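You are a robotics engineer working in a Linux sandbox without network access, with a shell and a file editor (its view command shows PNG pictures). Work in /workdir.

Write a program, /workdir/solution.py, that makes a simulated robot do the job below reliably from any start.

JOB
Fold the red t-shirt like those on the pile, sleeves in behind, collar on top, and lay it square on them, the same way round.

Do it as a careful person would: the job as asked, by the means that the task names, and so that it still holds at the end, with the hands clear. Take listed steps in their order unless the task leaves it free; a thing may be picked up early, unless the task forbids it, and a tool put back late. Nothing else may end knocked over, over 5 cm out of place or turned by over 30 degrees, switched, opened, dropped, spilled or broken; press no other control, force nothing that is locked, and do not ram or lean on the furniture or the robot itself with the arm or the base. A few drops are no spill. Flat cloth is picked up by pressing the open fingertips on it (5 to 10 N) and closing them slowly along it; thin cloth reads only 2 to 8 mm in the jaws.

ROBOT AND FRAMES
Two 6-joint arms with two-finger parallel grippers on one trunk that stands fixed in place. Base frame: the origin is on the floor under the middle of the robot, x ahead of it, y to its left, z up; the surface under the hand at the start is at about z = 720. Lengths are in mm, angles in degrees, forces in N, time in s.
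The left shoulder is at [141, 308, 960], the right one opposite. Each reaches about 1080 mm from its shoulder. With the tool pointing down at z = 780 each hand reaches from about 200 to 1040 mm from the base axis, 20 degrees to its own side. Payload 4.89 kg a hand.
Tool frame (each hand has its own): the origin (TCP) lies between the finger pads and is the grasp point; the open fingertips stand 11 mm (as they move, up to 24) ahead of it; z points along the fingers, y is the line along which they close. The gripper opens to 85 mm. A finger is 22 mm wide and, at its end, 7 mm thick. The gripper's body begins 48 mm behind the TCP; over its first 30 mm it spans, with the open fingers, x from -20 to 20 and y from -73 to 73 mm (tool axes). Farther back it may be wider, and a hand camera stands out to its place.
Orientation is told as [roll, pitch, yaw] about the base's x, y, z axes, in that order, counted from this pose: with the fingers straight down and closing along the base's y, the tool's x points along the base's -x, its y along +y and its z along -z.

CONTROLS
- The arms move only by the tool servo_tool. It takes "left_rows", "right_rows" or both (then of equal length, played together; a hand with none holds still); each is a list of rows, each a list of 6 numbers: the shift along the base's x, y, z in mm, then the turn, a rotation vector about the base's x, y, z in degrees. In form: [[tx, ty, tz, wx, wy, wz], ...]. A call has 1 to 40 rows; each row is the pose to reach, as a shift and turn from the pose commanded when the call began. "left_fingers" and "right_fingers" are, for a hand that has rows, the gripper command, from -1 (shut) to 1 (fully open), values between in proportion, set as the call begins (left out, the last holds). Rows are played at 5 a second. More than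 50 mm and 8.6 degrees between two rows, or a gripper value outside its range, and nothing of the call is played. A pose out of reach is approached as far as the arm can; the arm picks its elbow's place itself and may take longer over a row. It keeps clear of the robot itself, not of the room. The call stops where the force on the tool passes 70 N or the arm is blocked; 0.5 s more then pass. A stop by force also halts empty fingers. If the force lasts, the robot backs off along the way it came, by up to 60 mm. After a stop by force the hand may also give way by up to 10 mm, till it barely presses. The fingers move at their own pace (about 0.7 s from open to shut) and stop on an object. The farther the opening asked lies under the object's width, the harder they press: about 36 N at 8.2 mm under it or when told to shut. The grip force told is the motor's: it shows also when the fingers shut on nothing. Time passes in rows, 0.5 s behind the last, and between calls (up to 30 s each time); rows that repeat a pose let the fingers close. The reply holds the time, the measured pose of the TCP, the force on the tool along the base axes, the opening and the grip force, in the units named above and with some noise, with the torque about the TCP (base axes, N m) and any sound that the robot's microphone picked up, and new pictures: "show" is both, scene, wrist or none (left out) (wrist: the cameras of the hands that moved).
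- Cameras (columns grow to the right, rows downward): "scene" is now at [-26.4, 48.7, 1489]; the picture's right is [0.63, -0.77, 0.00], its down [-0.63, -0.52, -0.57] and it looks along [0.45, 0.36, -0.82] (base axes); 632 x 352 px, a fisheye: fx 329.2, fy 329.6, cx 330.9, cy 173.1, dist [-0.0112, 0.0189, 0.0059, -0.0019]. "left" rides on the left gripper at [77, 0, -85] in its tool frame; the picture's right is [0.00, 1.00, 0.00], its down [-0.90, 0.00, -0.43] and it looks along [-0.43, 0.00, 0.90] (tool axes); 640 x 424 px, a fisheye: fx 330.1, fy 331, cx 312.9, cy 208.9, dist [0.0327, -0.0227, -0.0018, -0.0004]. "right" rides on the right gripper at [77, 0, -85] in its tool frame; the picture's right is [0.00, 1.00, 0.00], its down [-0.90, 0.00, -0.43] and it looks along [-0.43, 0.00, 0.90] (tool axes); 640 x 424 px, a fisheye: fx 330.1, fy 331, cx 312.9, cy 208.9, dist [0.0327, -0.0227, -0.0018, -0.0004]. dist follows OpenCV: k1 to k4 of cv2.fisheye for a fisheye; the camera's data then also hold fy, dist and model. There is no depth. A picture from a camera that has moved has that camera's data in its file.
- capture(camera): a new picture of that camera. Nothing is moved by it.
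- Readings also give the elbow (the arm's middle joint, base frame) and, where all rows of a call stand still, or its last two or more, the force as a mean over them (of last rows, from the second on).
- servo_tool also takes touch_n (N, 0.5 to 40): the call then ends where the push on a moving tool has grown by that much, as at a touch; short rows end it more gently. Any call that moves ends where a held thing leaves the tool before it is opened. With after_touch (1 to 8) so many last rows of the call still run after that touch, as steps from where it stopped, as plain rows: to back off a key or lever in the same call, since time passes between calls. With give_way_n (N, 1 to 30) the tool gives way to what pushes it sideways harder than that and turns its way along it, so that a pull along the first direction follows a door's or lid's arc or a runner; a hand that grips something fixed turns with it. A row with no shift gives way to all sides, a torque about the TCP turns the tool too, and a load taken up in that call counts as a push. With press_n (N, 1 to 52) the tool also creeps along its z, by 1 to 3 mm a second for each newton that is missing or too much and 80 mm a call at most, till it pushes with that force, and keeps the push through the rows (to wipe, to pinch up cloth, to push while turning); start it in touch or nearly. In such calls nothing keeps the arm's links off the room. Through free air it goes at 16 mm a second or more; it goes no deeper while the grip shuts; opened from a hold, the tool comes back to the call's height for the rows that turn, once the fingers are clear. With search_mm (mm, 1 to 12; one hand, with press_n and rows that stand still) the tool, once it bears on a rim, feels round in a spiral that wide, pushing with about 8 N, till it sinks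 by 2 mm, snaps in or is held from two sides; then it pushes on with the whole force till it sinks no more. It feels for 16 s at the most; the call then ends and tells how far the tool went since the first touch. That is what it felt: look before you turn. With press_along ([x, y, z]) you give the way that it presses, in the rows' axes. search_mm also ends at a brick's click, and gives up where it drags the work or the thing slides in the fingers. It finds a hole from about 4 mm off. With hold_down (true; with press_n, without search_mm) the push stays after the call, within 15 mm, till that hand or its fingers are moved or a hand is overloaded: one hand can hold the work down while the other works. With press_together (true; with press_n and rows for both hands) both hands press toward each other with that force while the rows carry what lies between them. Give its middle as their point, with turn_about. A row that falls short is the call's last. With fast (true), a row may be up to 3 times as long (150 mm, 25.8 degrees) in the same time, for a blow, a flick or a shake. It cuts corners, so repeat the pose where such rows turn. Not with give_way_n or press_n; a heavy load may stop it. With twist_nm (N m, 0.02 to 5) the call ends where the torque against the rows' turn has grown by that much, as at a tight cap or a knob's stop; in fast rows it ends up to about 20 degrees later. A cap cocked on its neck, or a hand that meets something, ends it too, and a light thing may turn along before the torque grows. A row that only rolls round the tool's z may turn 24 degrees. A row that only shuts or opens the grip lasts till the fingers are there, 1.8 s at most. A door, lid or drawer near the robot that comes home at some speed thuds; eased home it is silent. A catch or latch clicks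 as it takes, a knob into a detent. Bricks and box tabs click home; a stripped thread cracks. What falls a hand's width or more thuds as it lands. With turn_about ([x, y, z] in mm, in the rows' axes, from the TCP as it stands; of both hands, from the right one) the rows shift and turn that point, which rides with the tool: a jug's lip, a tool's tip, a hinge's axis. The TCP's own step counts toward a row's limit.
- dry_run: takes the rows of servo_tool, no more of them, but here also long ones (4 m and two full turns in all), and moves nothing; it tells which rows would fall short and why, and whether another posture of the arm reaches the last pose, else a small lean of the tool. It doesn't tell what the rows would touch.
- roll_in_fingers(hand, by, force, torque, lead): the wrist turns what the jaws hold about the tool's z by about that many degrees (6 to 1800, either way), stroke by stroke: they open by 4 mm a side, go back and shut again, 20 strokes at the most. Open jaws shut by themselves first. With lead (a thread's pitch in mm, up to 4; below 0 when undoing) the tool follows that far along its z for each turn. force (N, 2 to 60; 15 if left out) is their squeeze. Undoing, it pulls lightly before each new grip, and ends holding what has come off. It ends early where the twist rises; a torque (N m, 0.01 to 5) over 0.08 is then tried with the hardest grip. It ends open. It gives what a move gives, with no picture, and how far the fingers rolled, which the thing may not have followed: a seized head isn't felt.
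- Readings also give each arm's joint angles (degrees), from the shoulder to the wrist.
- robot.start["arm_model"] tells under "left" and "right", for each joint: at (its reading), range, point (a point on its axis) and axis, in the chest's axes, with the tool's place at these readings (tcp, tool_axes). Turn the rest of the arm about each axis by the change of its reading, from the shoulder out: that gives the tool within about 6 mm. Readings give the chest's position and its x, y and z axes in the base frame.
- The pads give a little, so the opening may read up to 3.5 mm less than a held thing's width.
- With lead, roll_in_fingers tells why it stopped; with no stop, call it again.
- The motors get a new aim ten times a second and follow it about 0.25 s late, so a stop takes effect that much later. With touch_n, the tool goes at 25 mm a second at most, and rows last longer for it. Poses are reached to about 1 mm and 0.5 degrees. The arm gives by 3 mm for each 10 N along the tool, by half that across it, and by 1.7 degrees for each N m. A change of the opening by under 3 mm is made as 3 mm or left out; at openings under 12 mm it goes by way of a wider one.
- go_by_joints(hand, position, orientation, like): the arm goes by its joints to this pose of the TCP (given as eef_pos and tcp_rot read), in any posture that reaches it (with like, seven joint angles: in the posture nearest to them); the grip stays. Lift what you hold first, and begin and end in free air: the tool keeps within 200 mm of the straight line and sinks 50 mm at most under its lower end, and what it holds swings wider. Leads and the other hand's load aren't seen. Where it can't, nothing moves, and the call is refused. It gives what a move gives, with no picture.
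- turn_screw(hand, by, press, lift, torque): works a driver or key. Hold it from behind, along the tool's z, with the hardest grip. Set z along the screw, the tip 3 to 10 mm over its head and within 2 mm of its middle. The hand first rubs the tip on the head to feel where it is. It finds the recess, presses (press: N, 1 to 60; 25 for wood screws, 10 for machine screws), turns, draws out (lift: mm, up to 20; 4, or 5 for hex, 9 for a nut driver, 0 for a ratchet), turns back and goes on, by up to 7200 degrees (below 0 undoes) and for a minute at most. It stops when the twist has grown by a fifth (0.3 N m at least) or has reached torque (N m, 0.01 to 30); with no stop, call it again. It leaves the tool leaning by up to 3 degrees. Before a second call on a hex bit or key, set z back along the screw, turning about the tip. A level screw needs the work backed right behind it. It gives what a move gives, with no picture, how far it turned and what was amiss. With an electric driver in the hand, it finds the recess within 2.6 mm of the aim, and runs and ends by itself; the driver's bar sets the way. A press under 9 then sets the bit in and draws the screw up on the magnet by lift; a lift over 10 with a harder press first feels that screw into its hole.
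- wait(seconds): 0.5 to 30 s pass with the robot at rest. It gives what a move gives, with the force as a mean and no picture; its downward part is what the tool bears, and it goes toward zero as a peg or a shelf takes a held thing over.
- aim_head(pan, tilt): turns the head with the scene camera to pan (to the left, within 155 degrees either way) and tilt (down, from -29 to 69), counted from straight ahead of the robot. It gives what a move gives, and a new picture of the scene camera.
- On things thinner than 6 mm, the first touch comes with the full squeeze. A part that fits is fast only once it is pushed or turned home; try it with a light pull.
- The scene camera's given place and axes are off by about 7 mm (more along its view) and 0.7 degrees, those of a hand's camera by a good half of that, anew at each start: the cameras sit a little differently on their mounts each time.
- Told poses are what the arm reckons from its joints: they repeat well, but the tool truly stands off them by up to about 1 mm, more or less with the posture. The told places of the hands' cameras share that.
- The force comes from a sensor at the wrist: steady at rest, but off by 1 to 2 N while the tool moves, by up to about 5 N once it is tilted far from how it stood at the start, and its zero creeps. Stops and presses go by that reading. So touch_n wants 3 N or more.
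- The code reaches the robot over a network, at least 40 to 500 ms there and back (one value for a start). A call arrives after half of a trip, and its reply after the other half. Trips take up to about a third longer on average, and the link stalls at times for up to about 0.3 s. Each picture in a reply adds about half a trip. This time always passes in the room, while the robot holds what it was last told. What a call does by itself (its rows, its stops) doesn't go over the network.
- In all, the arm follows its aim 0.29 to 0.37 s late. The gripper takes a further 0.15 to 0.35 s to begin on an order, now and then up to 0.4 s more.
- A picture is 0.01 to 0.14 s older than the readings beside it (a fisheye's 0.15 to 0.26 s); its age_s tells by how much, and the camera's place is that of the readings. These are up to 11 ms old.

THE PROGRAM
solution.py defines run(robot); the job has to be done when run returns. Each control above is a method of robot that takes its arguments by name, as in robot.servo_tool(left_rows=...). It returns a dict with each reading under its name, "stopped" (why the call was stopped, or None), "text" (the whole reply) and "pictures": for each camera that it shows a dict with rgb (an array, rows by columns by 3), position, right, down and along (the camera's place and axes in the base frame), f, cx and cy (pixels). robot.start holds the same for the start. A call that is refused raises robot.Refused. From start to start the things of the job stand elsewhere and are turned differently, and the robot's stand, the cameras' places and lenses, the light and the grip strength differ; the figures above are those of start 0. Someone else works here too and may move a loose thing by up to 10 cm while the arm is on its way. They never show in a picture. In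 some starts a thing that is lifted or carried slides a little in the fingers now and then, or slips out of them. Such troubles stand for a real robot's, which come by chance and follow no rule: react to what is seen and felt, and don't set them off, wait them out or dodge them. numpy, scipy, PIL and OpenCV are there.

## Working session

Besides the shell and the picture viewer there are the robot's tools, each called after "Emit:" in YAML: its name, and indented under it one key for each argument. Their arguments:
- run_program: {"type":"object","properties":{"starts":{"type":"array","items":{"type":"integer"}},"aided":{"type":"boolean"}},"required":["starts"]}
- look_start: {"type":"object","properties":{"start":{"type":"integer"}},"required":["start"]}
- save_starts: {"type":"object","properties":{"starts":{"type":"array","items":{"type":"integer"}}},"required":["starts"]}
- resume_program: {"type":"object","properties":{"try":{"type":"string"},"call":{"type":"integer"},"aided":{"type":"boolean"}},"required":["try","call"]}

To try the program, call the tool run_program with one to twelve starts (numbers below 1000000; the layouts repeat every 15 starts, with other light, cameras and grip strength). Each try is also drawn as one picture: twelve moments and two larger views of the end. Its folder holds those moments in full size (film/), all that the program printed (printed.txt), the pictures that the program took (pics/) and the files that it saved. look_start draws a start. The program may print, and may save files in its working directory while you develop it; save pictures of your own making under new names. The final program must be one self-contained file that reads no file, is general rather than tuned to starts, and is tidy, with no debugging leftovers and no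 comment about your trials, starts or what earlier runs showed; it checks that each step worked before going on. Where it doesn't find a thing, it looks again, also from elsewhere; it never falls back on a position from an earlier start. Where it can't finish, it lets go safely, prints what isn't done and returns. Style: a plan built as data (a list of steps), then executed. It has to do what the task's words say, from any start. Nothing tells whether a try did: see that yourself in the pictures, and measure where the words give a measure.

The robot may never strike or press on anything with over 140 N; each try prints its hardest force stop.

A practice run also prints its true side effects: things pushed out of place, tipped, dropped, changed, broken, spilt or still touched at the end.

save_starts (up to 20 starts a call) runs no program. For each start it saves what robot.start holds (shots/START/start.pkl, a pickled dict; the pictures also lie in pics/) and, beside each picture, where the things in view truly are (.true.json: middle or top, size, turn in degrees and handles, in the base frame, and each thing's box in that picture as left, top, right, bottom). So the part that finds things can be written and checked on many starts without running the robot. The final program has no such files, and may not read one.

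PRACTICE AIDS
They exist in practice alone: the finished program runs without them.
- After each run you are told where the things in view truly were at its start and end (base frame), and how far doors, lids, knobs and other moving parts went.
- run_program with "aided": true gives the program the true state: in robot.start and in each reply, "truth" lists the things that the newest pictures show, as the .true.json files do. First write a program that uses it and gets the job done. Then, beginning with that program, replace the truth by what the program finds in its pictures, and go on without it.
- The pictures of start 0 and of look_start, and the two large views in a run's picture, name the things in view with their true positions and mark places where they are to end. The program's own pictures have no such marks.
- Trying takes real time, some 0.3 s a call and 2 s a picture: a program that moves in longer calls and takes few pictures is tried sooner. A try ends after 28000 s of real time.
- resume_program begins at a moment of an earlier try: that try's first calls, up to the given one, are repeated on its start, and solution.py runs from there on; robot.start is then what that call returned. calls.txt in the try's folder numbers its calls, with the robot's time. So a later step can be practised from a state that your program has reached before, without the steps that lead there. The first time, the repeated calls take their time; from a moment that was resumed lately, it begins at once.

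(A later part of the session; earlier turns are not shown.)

View /workdir/view/a.png

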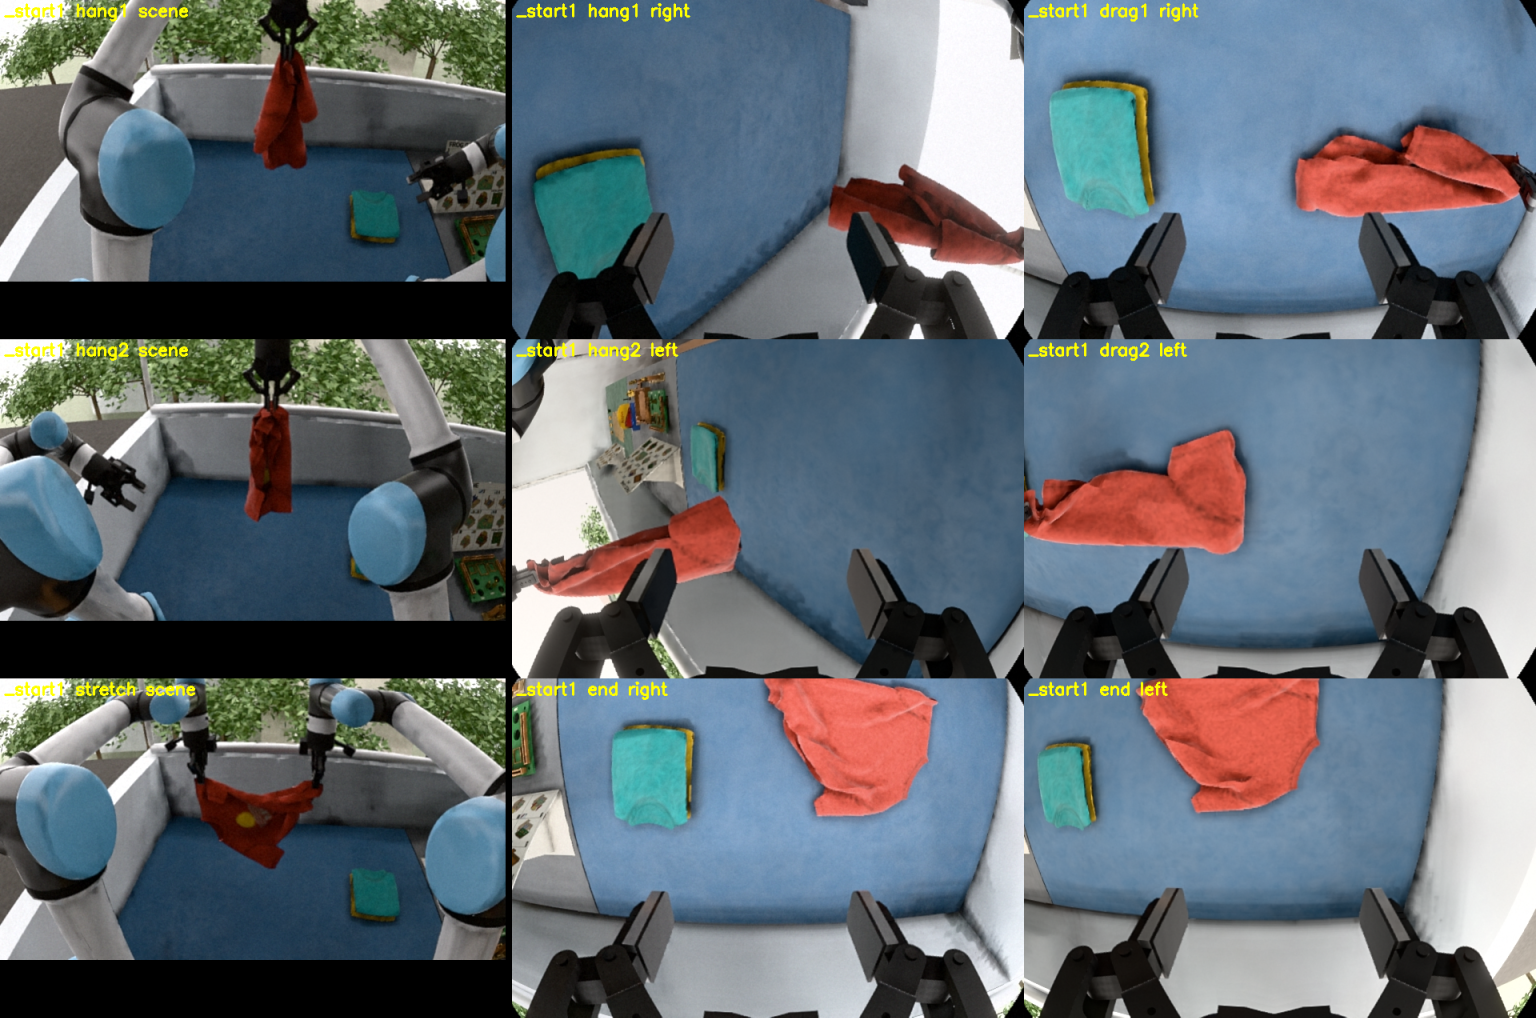

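View /workdir/view/b.png

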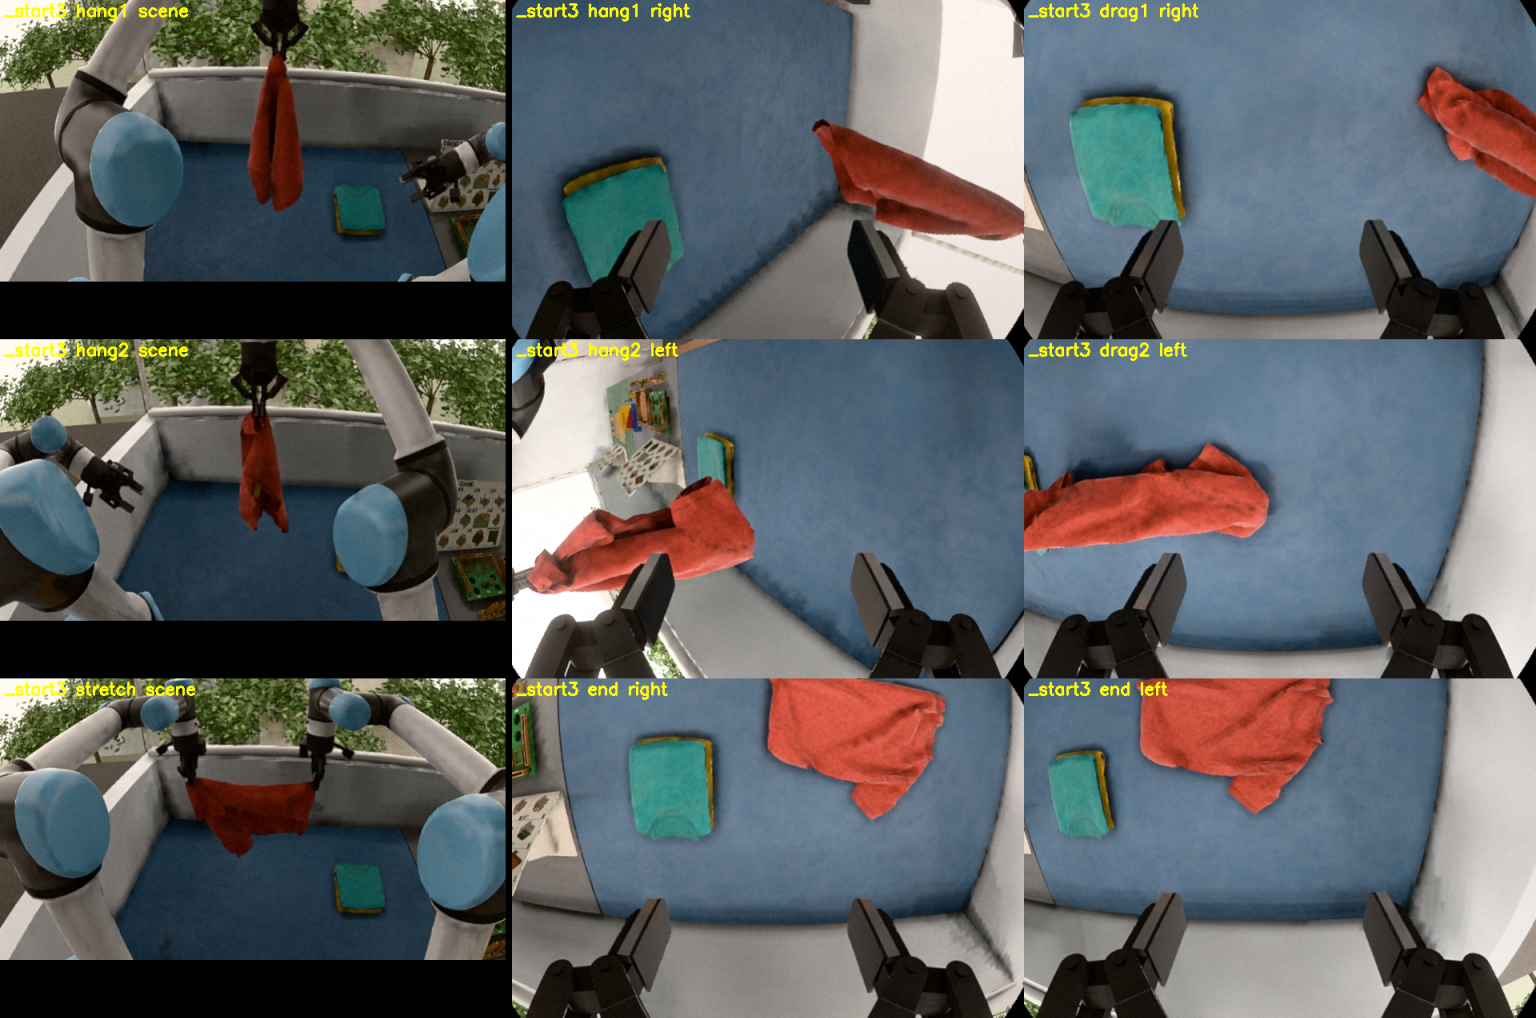

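View /workdir/view/a.png

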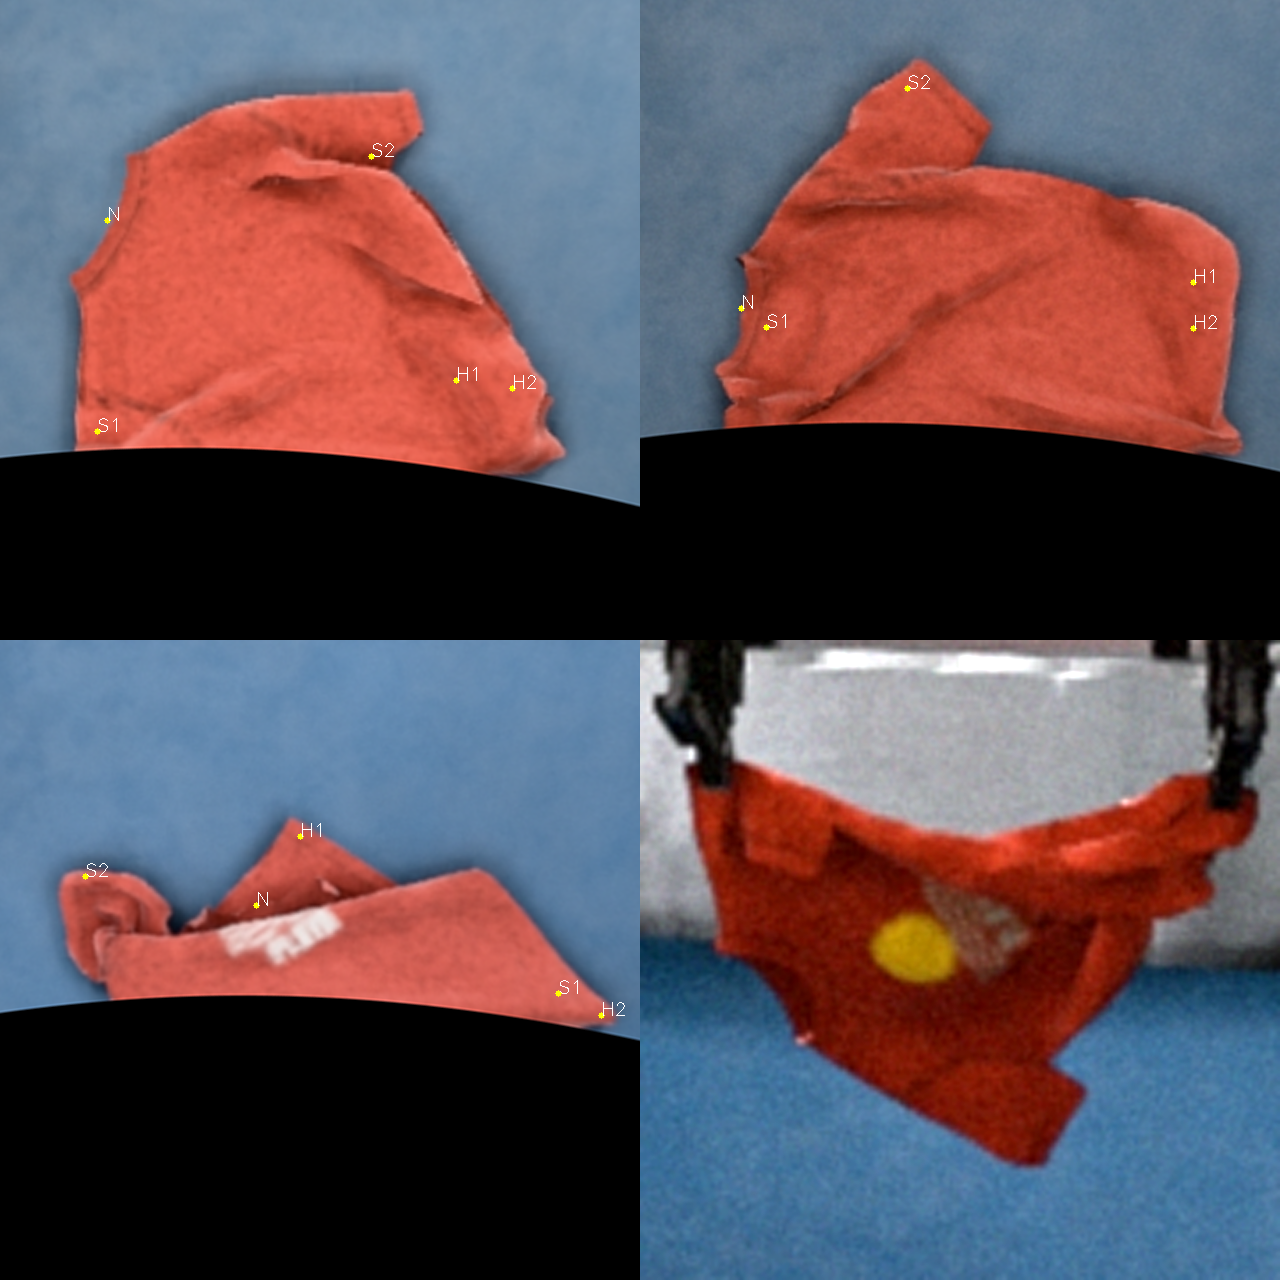

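```bash
cd /workdir; mkdir -p src; cat > src/10_head.py <<'E'
"""Fold a crumpled red t-shirt and lay it square on the pile of folded ones.

Lengths are in mm and angles in degrees, in the robot's base frame. A hand's pose is
[x, y, z, yaw, lean x, lean y]: the lean is how far, and which way, the fingers point off the vertical.
"""
import itertools

import cv2
import numpy as np
from scipy import ndimage, optimize
from scipy.spatial import cKDTree
from scipy.spatial.transform import Rotation

HANDS = ("left", "right")
TABLE = 720.0            # about the height of the work surface
WALL_TOP = 1100.0        # whatever stands round the mat is taken to be this high
PLATE_FRONT = 170.0      # the plate that carries the arms ends here ...
PLATE_SIDE = 580.0       # ... and here,
PLATE_TOP = 800.0        # and is this high
LOOK_Z = 1220.0          # the hands look down from this height
HOVER_Z = 850.0          # and travel no lower than this
OPEN = 85.0


class Trouble(Exception):
    """A step did not work out."""


# ---------------------------------------------------------------- geometry

def norm(v):
    return np.linalg.norm(v, axis=-1)


def unit(v):
    v = np.asarray(v, float)
    return v / (norm(v)[..., None] + 1e-9)


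def heading(angle):
    a = np.radians(angle)
    return np.stack([np.cos(a), np.sin(a)], -1)


def bearing(v):
    v = np.asarray(v)
    return np.degrees(np.arctan2(v[..., 1], v[..., 0]))


def left_of(v):
    v = np.asarray(v)
    return np.stack([-v[..., 1], v[..., 0]], -1)


def dot(a, b):
    return (np.asarray(a) * b).sum(-1)


def wrap(angle, period=360.0):
    return (angle + period / 2) % period - period / 2


def pose(xy, z, yaw, lean=(0.0, 0.0)):
    """A pose, or an array of them if any argument is an array."""
    xy, lean = np.asarray(xy, float), np.asarray(lean, float)
    return np.stack(np.broadcast_arrays(xy[..., 0], xy[..., 1], z, yaw, lean[..., 0], lean[..., 1]), -1)


def raised(p, z):
    return pose(p[..., :2], z, p[..., 3], p[..., 4:])


def tool_axes(p):
    """The tool's x, y and z at a pose, as the columns of a matrix."""
    q = np.reshape(p, (-1, 6))
    lean = Rotation.from_rotvec(np.c_[q[:, 5], -q[:, 4], np.zeros(len(q))], degrees=True)
    turn = lean * Rotation.from_euler("z", q[:, 3:4], degrees=True)
    return (turn.as_matrix() * [-1, 1, -1]).reshape(np.shape(p)[:-1] + (3, 3))


def pose_from_reading(position, angles, yaw_near):
    turn = Rotation.from_euler("xyz", angles, degrees=True)
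    down = turn.apply([0, 0, -1])
    lean = unit(down[:2]) * np.degrees(np.arccos(np.clip(-down[2], -1, 1)))
    upright = Rotation.from_rotvec([lean[1], -lean[0], 0], degrees=True).inv() * turn
    yaw = bearing(upright.apply([1, 0, 0]))
    return pose(position[:2], position[2], yaw_near + wrap(yaw - yaw_near), lean)


def fingertip_reach(opening):
    """How far the fingertips stand ahead of the TCP."""
    return 24.0 - 13.0 * (opening / OPEN) ** 2

E
cat > src/20_arm.py <<'E'

# ---------------------------------------------------------------- arms

class Arm:
    """Where an arm's parts are for a given hand pose, in the elbow-up posture."""

    HAND_BALLS = np.array([[0, 0, 0, 22], [0, 38, -55, 32], [0, -38, -55, 32], [0, 0, -110, 45],
                           [77, 0, -95, 35], [0, 0, -175, 45], [0, 0, -255, 55]], float)
    RADII = np.r_[HAND_BALLS[:, 3], 58, 58, 48, 48, 55, 70]

    def __init__(self, model, chest):
        at = np.array(model["point"], float)
        self.base = at[0] + chest
        self.side = np.sign(at[0, 1])
        axis = np.array(model["axis"][1], float)
        self.offset = abs((at[5] - at[0]) @ axis)
        in_plane = at - np.outer(at @ axis, axis)
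        self.upper, self.fore = norm(in_plane[3] - in_plane[1]), norm(in_plane[4] - in_plane[3])
        self.wrist = norm(at[6] - at[5]) / np.sqrt(2)
        self.tool = self.wrist + norm(np.array(model["tcp"]) - at[6])

    def azimuth(self, xy):
        """The direction of the arm's plane with the wrist over this place."""
        v = np.asarray(xy) - self.base[:2]
        return bearing(v) + self.side * np.degrees(np.arcsin(self.offset / np.maximum(norm(v), self.offset)))

    def balls(self, p):
        """The middles of balls that cover hand and forearm, and the room left before the arm's limits."""
        axes = tool_axes(p)
        hand = p[..., None, :3] + self.HAND_BALLS[:, :3] @ np.swapaxes(axes, -1, -2)
        along = axes[..., 2]
        knuckle = p[..., :3] - self.tool * along
        azimuth = self.azimuth(knuckle[..., :2])
        flat = np.zeros(azimuth.shape + (1,))
        out = np.concatenate([heading(azimuth), flat], -1)
        across = np.concatenate([heading(azimuth + 90), flat], -1)
        link = unit(np.cross(along, across))
        inner = knuckle - self.wrist * link
        outer = inner + self.side * self.offset * across
        u, h = dot(outer - self.base, out), outer[..., 2] - self.base[2]
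        span = np.hypot(u, h)
        rise = np.arctan2(h, u) + np.arccos(np.clip((self.upper ** 2 + span ** 2 - self.fore ** 2)
                                                    / (2 * self.upper * span + 1e-9), -1, 1))
        elbow = self.base + self.upper * (out * np.cos(rise)[..., None] + np.sin(rise)[..., None] * [0, 0, 1])
        arm = np.stack([inner, outer] + [outer + (elbow - outer) * s for s in (0.25, 0.5, 0.75, 1.0)], -2)
        roll = np.degrees(np.arctan2(dot(np.cross(link, axes[..., 0]), along), -dot(link, axes[..., 0])))
        rough = p[..., 3] - azimuth
        roll = rough + wrap(roll - rough)
        room = np.minimum.reduce([self.upper + self.fore - 15 - span, span - 150, u - 90, 3 * (168 - abs(roll)),
                                  3 * (68 - np.degrees(np.arcsin(np.minimum(abs(dot(along, across)), 1))))])
        return np.concatenate([hand, arm], -2), room

    def leaning_to_reach(self, p):
        """The pose with the fingers leaning outward as far as it takes to bring it within reach."""
        p = np.array(p, float)
        outward = unit(p[..., :2] - self.base[:2])
        for _ in range(18):
            _, room = self.balls(p)
            short = (room < 12) & (norm(p[..., :2] - self.base[:2]) > 450) & (norm(p[..., 4:]) < 60)
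            if not short.any():
                break
            p[..., 4:] += 4 * outward * short[..., None]
        return p


class Room:
    """The mat, what stands round it and the pile on it: how much room they leave for hands and cloth."""

    def __init__(self, arms):
        self.arms = arms
        self.normals, self.limits = np.zeros((0, 2)), np.zeros(0)
        self.middle = np.array([600.0, 0.0])
        self.pile = None

    def set_mat(self, corners):
        self.middle = corners.mean(0)
        self.normals = unit((corners + np.roll(corners, 1, 0)) / 2 - self.middle)
        self.limits = dot(self.normals, corners)

    def for_cloth(self, xy):
        """The distance from a place to the nearest thing that cloth should not lie on."""
        room = np.minimum((self.limits - xy @ self.normals.T).min(-1), xy[..., 0] - PLATE_FRONT)
        return room if self.pile is None else np.minimum(room, self.pile.distance(xy))

    def _round_arm(self, balls):
        walls = self.limits > 0
        above = balls[..., 2] - WALL_TOP
        inside = (self.limits[walls] - balls[..., :2] @ self.normals[walls].T).min(-1, initial=1e3)
        plate = np.maximum.reduce([balls[..., 0] - PLATE_FRONT, abs(balls[..., 1]) - PLATE_SIDE,
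                                   balls[..., 2] - PLATE_TOP])
        room = (np.minimum(np.maximum(inside, above), plate) - Arm.RADII)[..., :10].min(-1)
        table = (balls[..., 1:, 2] - Arm.RADII[1:]).min(-1) - TABLE
        return np.minimum(room, 4 * table)

    def for_hands(self, poses):
        """The least room that these hands' poses leave, to the arms' limits, the walls and each other."""
        found = [self.arms[hand].balls(p) for hand, p in poses.items()]
        room = np.inf
        for balls, reach in found:
            room = np.minimum(room, np.minimum(reach, self._round_arm(balls)))
        if len(found) == 2:
            gaps = norm(found[0][0][..., :, None, :] - found[1][0][..., None, :, :]) - Arm.RADII[:, None] - Arm.RADII
            room = np.minimum(room, gaps.min((-1, -2)) - 10)
        return room

    def places(self, step=40.0, turn=15.0):
        """Places on the free part of the mat, each with every direction."""
        ticks = np.arange(-640.0, 641.0, step)
        xy = self.middle + np.stack(np.meshgrid(ticks, ticks), -1).reshape(-1, 2)
        xy = xy[self.for_cloth(xy) > 100]
        angles = np.arange(-180.0, 180.0, turn)
        return np.repeat(xy, len(angles), 0), np.tile(angles, len(xy))

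E
cat > src/30_motion.py <<'E'

# ---------------------------------------------------------------- motion

class Hands:
    """Moves the two hands through poses and keeps their latest readings."""

    def __init__(self, robot):
        self.robot, self.reading = robot, robot.start
        chest = np.array(robot.start["chest position"], float)
        self.arms = {hand: Arm(robot.start["arm_model"][hand], chest) for hand in HANDS}
        self.room = Room(self.arms)
        self.at = {hand: self.measured(hand) for hand in HANDS}

    def measured(self, hand):
        arm, reading = self.arms[hand], self.reading
        yaw = -arm.side * reading[hand + "_joint angles"][0] - reading[hand + "_joint angles"][6] * ROLL_SIGN[hand]
        return pose_from_reading(reading[hand + "_eef_pos"], reading[hand + "_tcp_rot"], yaw)

    def opening(self, hand):
        return self.reading[hand + "_gripper_width"]

    def force(self, hand):
        return np.array(self.reading[hand + "_force"])

    def rows(self, paths, speed, spin=42.0):
        """Poses at five a second along the paths, which have equally many waypoints."""
        ways = {hand: np.vstack([self.at[hand], path]) for hand, path in paths.items()}
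        legs = np.stack([np.diff(way, axis=0) for way in ways.values()])
        turns = np.hypot(legs[..., 3], norm(legs[..., 4:]))
        times = np.maximum(norm(legs[..., :3]) / speed, turns / spin).max(0) * 5
        times = np.r_[0, np.cumsum(np.where(times < 0.01, 1.0, times))]
        ticks = np.linspace(0, times[-1], int(np.ceil(times[-1] - 1e-6)) + 1)[1:]
        return {hand: np.stack([np.interp(ticks, times, part) for part in way.T], -1) for hand, way in ways.items()}

    def move(self, paths, speed=240.0, spin=42.0, grips=None, show=None, **options):
        """Move along waypoints. Tells whether the move went to its end."""
        return self.play(self.rows(paths, speed, spin), grips, show, **options)

    def play(self, rows, grips=None, show=None, **options):
        count, first = len(next(iter(rows.values()))), 0
        while first < count:
            turned = np.max([abs(way[first:first + 40, 3] - self.at[hand][3]) for hand, way in rows.items()], 0)
            last = first + int(np.sum(np.maximum.accumulate(turned) < 160))
            call = dict(options, show=show) if show and last == count else dict(options)
            for hand, way in rows.items():
                part, origin = way[first:last], self.at[hand]
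                turn = Rotation.from_matrix(tool_axes(part) @ tool_axes(origin).T).as_rotvec(degrees=True)
                call[hand + "_rows"] = np.c_[part[:, :3] - origin[:3], turn].round(3).tolist()
            for hand, opening in (grips or {}).items():
                call[hand + "_fingers"] = 2 * opening / OPEN - 1
            self.reading, grips = self.robot.servo_tool(**call), None
            astray = False
            for hand, way in rows.items():
                off = self.measured(hand) - way[last - 1]
                lost = norm(off[:3]) > 15 or norm(off[3:]) > 5
                pressed = "press_n" in options
                self.at[hand] = self.measured(hand) if lost or pressed or self.reading["stopped"] else way[last - 1]
                astray |= lost and not pressed
            if astray or self.reading["stopped"]:
                return False
            first = last
        return True

    def grip(self, grips, **options):
        self.move({hand: [self.at[hand]] for hand in grips}, grips=grips, **options)

    def rest_pose(self, hand):
        arm = self.arms[hand]
        azimuth = bearing(self.room.middle - arm.base[:2]) + 45 * arm.side
        return pose(arm.base[:2] + 430 * heading(azimuth), LOOK_Z, azimuth)

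    def swing(self, hand, start, goal, floor):
        """Waypoints from one pose to another: up to the floor, round the arm's base and down."""
        arm = self.arms[hand]
        ends = [raised(p, max(p[2], floor)) for p in (start, goal)]
        share = np.linspace(0, 1, 7)
        way = ends[0] + np.outer(share, ends[1] - ends[0])
        radial = np.array([p[:2] - arm.base[:2] for p in ends])
        way[:, :2] = arm.base[:2] + (np.interp(share, (0, 1), norm(radial))[:, None]
                                     * heading(np.interp(share, (0, 1), bearing(radial))))
        way[1:-1] = arm.leaning_to_reach(way[1:-1])
        return np.vstack([way, goal])

    def travel(self, goals, grips=None, show=None):
        """Bring empty hands to poses, by the first of several routes that keeps them clear."""
        rest = {hand: self.rest_pose(hand) for hand in HANDS}
        routes = [[goals]]
        if len(goals) == 2:
            routes += [[{hand: goals[hand]} for hand in order] for order in (HANDS, HANDS[::-1])]
            routes += [[{b: rest[b]}, {a: goals[a]}, {b: goals[b]}] for a, b in (HANDS, HANDS[::-1])]
        routes += [[rest, goals]]
        best = None
        for route, floor in itertools.product(routes, (HOVER_Z, 1000.0)):
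            at, legs, room = dict(self.at), [], np.inf
            for stage in route:
                legs.append({hand: self.swing(hand, at[hand], goal, floor) for hand, goal in stage.items()})
                room = min(room, self.room.for_hands({**at, **legs[-1]})[:-1].min())
                at.update(stage)
            if best is None or room > best[0] + 3:
                best = room, legs
            if room > 5:
                break
        for leg in best[1]:
            opening = {hand: width for hand, width in (grips or {}).items() if hand in leg}
            if not self.move(leg, speed=400, spin=80, grips=opening, show=show if leg is best[1][-1] else None,
                             fast=True):
                raise Trouble("an arm did not get where it was sent")


ROLL_SIGN = {"left": -1, "right": 1}

E
cat > src/40_vision.py <<'E'

# ---------------------------------------------------------------- pictures

def box_corners(x, y, z):
    return np.array(list(itertools.product(x, y, z)), float)


class Picture:
    """A fisheye picture and the camera that took it."""

    GRIPPER = [box_corners((-16, 16), (s * 37, s * 60), (-30, 16)) for s in (1, -1)] \
        + [box_corners((-24, 24), (s * 28, s * 80), (-60, -14)) for s in (1, -1)] \
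        + [box_corners((-24, 24), (-80, 80), (-80, -46))]

    def __init__(self, data, hand_pose=None):
        self.rgb = np.asarray(data["rgb"])
        self.origin = np.array(data["position"], float)
        self.axes = np.array([data["right"], data["down"], data["along"]], float)
        self.focal = np.array([data["f"], data.get("fy", data["f"])])
        self.centre = np.array([data["cx"], data["cy"]])
        self.dist = np.r_[np.array(data.get("dist", np.zeros(4)))[::-1], 1.0]
        self.clear = np.zeros(self.rgb.shape[:2], np.uint8)
        cv2.circle(self.clear, tuple(self.centre.astype(int)), int(self.focal[0]), 1, -1)
        self.clear[[0, -1]] = self.clear[:, [0, -1]] = 0
        if hand_pose is not None:
            for box in self.GRIPPER:
                shadow = self.project(hand_pose[:3] + box @ tool_axes(hand_pose).T)
                cv2.fillConvexPoly(self.clear, cv2.convexHull(shadow.astype(np.int32)), 0)

    def _bent(self, angle):
        return angle * np.polyval(self.dist, angle ** 2)

    def project(self, points):
        v = (points - self.origin) @ self.axes.T
        radius = norm(v[..., :2]) + 1e-9
        angle = np.minimum(np.arctan2(radius, v[..., 2]), 1.45)
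        return self.centre + self.focal * v[..., :2] * (self._bent(angle) / radius)[..., None]

    def rays(self, pixels):
        q = (pixels - self.centre) / self.focal
        angle = bent = norm(q)
        for _ in range(6):
            angle = angle + bent - self._bent(angle)
        return np.concatenate([unit(q) * np.sin(angle)[..., None], np.cos(angle)[..., None]], -1) @ self.axes

    def on_plane(self, pixels, z):
        rays = self.rays(pixels)
        return self.origin[:2] + rays[..., :2] * ((z - self.origin[2]) / rays[..., 2:])


class TopView:
    """Pictures laid out on a level plane, rows along x and columns along y; earlier pictures lie on top."""

    def __init__(self, pictures, middle, half, z, cell):
        self.cell, self.origin = cell, np.asarray(middle, float) - half
        ticks = np.arange(0, 2 * half, cell)
        points = np.stack(np.meshgrid(ticks + self.origin[0], ticks + self.origin[1], [z], indexing="ij"), -1)[:, :, 0]
        self.rgb = np.zeros(points.shape, np.uint8)
        self.seen = np.zeros(points.shape[:2], bool)
        for picture in pictures:
            pixels = picture.project(points).astype(np.float32)
            fresh = (cv2.remap(picture.clear, pixels, None, cv2.INTER_NEAREST) > 0) & ~self.seen
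            self.rgb[fresh] = cv2.remap(picture.rgb, pixels, None, cv2.INTER_LINEAR)[fresh]
            self.seen |= fresh

    def place(self, cells):
        return self.origin + self.cell * np.asarray(cells, float)

    def cells(self, places):
        return (np.asarray(places) - self.origin) / self.cell

    def points(self, mask):
        return self.place(np.argwhere(mask))

    def sample(self, values, places):
        cells = np.moveaxis(self.cells(places), -1, 0)
        return ndimage.map_coordinates(values, cells, output=float, order=1, mode="nearest")

    def outline(self, mask, step=4.0):
        """Evenly spaced points round a mask, counter-clockwise from above."""
        contours, _ = cv2.findContours(mask.astype(np.uint8), cv2.RETR_EXTERNAL, cv2.CHAIN_APPROX_NONE)
        ring = self.place(max(contours, key=len)[:, 0, ::-1])
        ring = ndimage.gaussian_filter1d(ring, 1.5, axis=0, mode="wrap")
        if dot(left_of(ring), np.roll(ring, -1, 0)).sum() < 0:
            ring = ring[::-1]
        return resampled(np.vstack([ring, ring[:1]]), step)[:-1]


def resampled(line, step):
    length = np.r_[0, np.cumsum(norm(np.diff(line, axis=0)))]
    ticks = np.linspace(0, length[-1], max(int(round(length[-1] / step)), 1) + 1)
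    return np.stack([np.interp(ticks, length, part) for part in line.T], -1)


def hue_saturation_value(rgb):
    return np.moveaxis(cv2.cvtColor(cv2.GaussianBlur(rgb.astype(np.float32) / 255, (0, 0), 0.8),
                                    cv2.COLOR_RGB2HSV), -1, 0)


def is_red(rgb):
    hue, saturation, value = hue_saturation_value(rgb)
    return (abs(wrap(hue + 3)) < 19) & (saturation > 0.28) & (value > 0.08)


def is_mat(rgb):
    hue, saturation, value = hue_saturation_value(rgb)
    return (abs(hue - 216) < 19) & (saturation > 0.27) & (value > 0.1)


def largest_patch(mask, cleaning=1):
    labels, count = ndimage.label(ndimage.binary_opening(mask, iterations=cleaning))
    if count == 0:
        return labels > 0
    return labels == 1 + np.argmax(np.bincount(labels.ravel())[1:])


def rectangle_round(points):
    return cv2.boxPoints(cv2.minAreaRect(points.astype(np.float32))).astype(float)

E
cat > dev/t1.py <<'E'
import glob,pickle,types
exec(''.join(open(f).read() for f in sorted(glob.glob('src/[1-4]0*.py'))))
S=pickle.load(open('runs/004_start1/shots.pkl','rb'))
st=pickle.load(open('shots/1/start.pkl','rb'))
H=Hands(types.SimpleNamespace(start=st))
for h in HANDS: a=H.arms[h]; print(vars(a))
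for tag,r in S:
    if 'left_eef_pos' not in r: continue
    H.reading=r
    for h in HANDS:
        j=r[h+'_joint angles']; p=pose_from_reading(r[h+'_eef_pos'],r[h+'_tcp_rot'],0); b,room=H.arms[h].balls(p)
        if tag in('hang1','hang2','stretch','p2 above','p3 above'): print(tag,h,p.round(),'j',j[0],j[6],'az',H.arms[h].azimuth(p[:2]).round(1),H.measured(h)[3].round(),b[-1].round(),r[h+'_elbow'],room.round())
ims=[]
for i in (0,2,3,5,8,12):
    st=pickle.load(open(f'shots/{i}/start.pkl','rb')); H=Hands(types.SimpleNamespace(start=st))
    P=Picture(st['pictures']['right'],H.at['right']); im=P.rgb.copy(); im[P.clear==0]=im[P.clear==0]//2+[0,100,0]; ims.append(im)
cv2.imwrite('view/a.png',cv2.resize(np.vstack([np.hstack(ims[:3]),np.hstack(ims[3:])])[...,::-1],None,fx=.6,fy=.6))
E
python3 dev/t1.py
```

```text
{'base': array([ 60.1, 419.9, 960. ]), 'side': np.float64(1.0), 'offset': np.float64(133.97976000000003), 'upper': np.float64(425.01006949784943), 'fore': np.float64(392.0035360409122), 'wrist': np.float64(100.005674838981), 'tool': np.float64(242.00581568398155)}
{'base': array([  60.1, -420.1,  960. ]), 'side': np.float64(-1.0), 'offset': np.float64(133.99516), 'upper': np.float64(425.02881222698517), 'fore': np.float64(392.02706240698865), 'wrist': np.float64(100.02274741277604), 'tool': np.float64(242.02278262403928)}
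hang1 left [ 559.   20. 1327.   -0.   -0.    0.] j 26.6 26.4 az -26.6 -0.0 [ 259.  320. 1322.] [256.2, 314.0, 1322.0] -3.0
hang1 right [ 421. -330. 1050.   -0.    0.   50.] j -36.0 -48.3 az -7.1 -0.0 [ -30. -354. 1370.] [-26.0, -349.1, 1369.9] 88.0
p2 above left [560. 300. 853.  -0.  -0.  -0.] j -1.6 -1.8 az 1.6 -0.0 [ 176.  423. 1369.] [175.9, 415.9, 1368.9] 204.0
p2 above right [628.  -8. 774.  78.  -0.  -0.] j 25.0 -52.6 az 25.0 78.0 [ 323. -297. 1271.] [320.1, -291.0, 1270.9] 204.0
hang2 left [ 420.  380. 1100.   -0.   -0.  -50.] j -42.1 -54.7 az 15.3 -0.0 [ -15.  352. 1373.] [-11.0, 347.0, 1373.0] 100.0
hang2 right [ 563.   54. 1296.    5.   -0.    0.] j 32.0 26.7 az 32.1 5.0 [ 305. -267. 1272.] [302.1, -259.9, 1271.0] -14.0
p3 above left [570. 199. 776. -89.  -0.   0.] j 9.6 -79.2 az -9.5 -89.0 [ 262.  386. 1332.] [261.0, 378.9, 1332.0] 204.0
p3 above right [560. -80. 881.   5.  -0.   0.] j 21.4 16.0 az 21.4 5.0 [ 218. -358. 1350.] [216.0, -351.9, 1350.1] 204.0
stretch left [ 650.  266. 1147.  -90.   -0.    0.] j 1.9 -88.1 az -1.9 -90.0 [ 165.  416. 1372.] [164.7, 409.0, 1372.1] 145.0
stretch right [ 649.  -66. 1150.   90.    0.    0.] j 19.7 -70.1 az 19.7 90.0 [ 234. -358. 1343.] [231.9, -351.0, 1343.0] 84.0
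```

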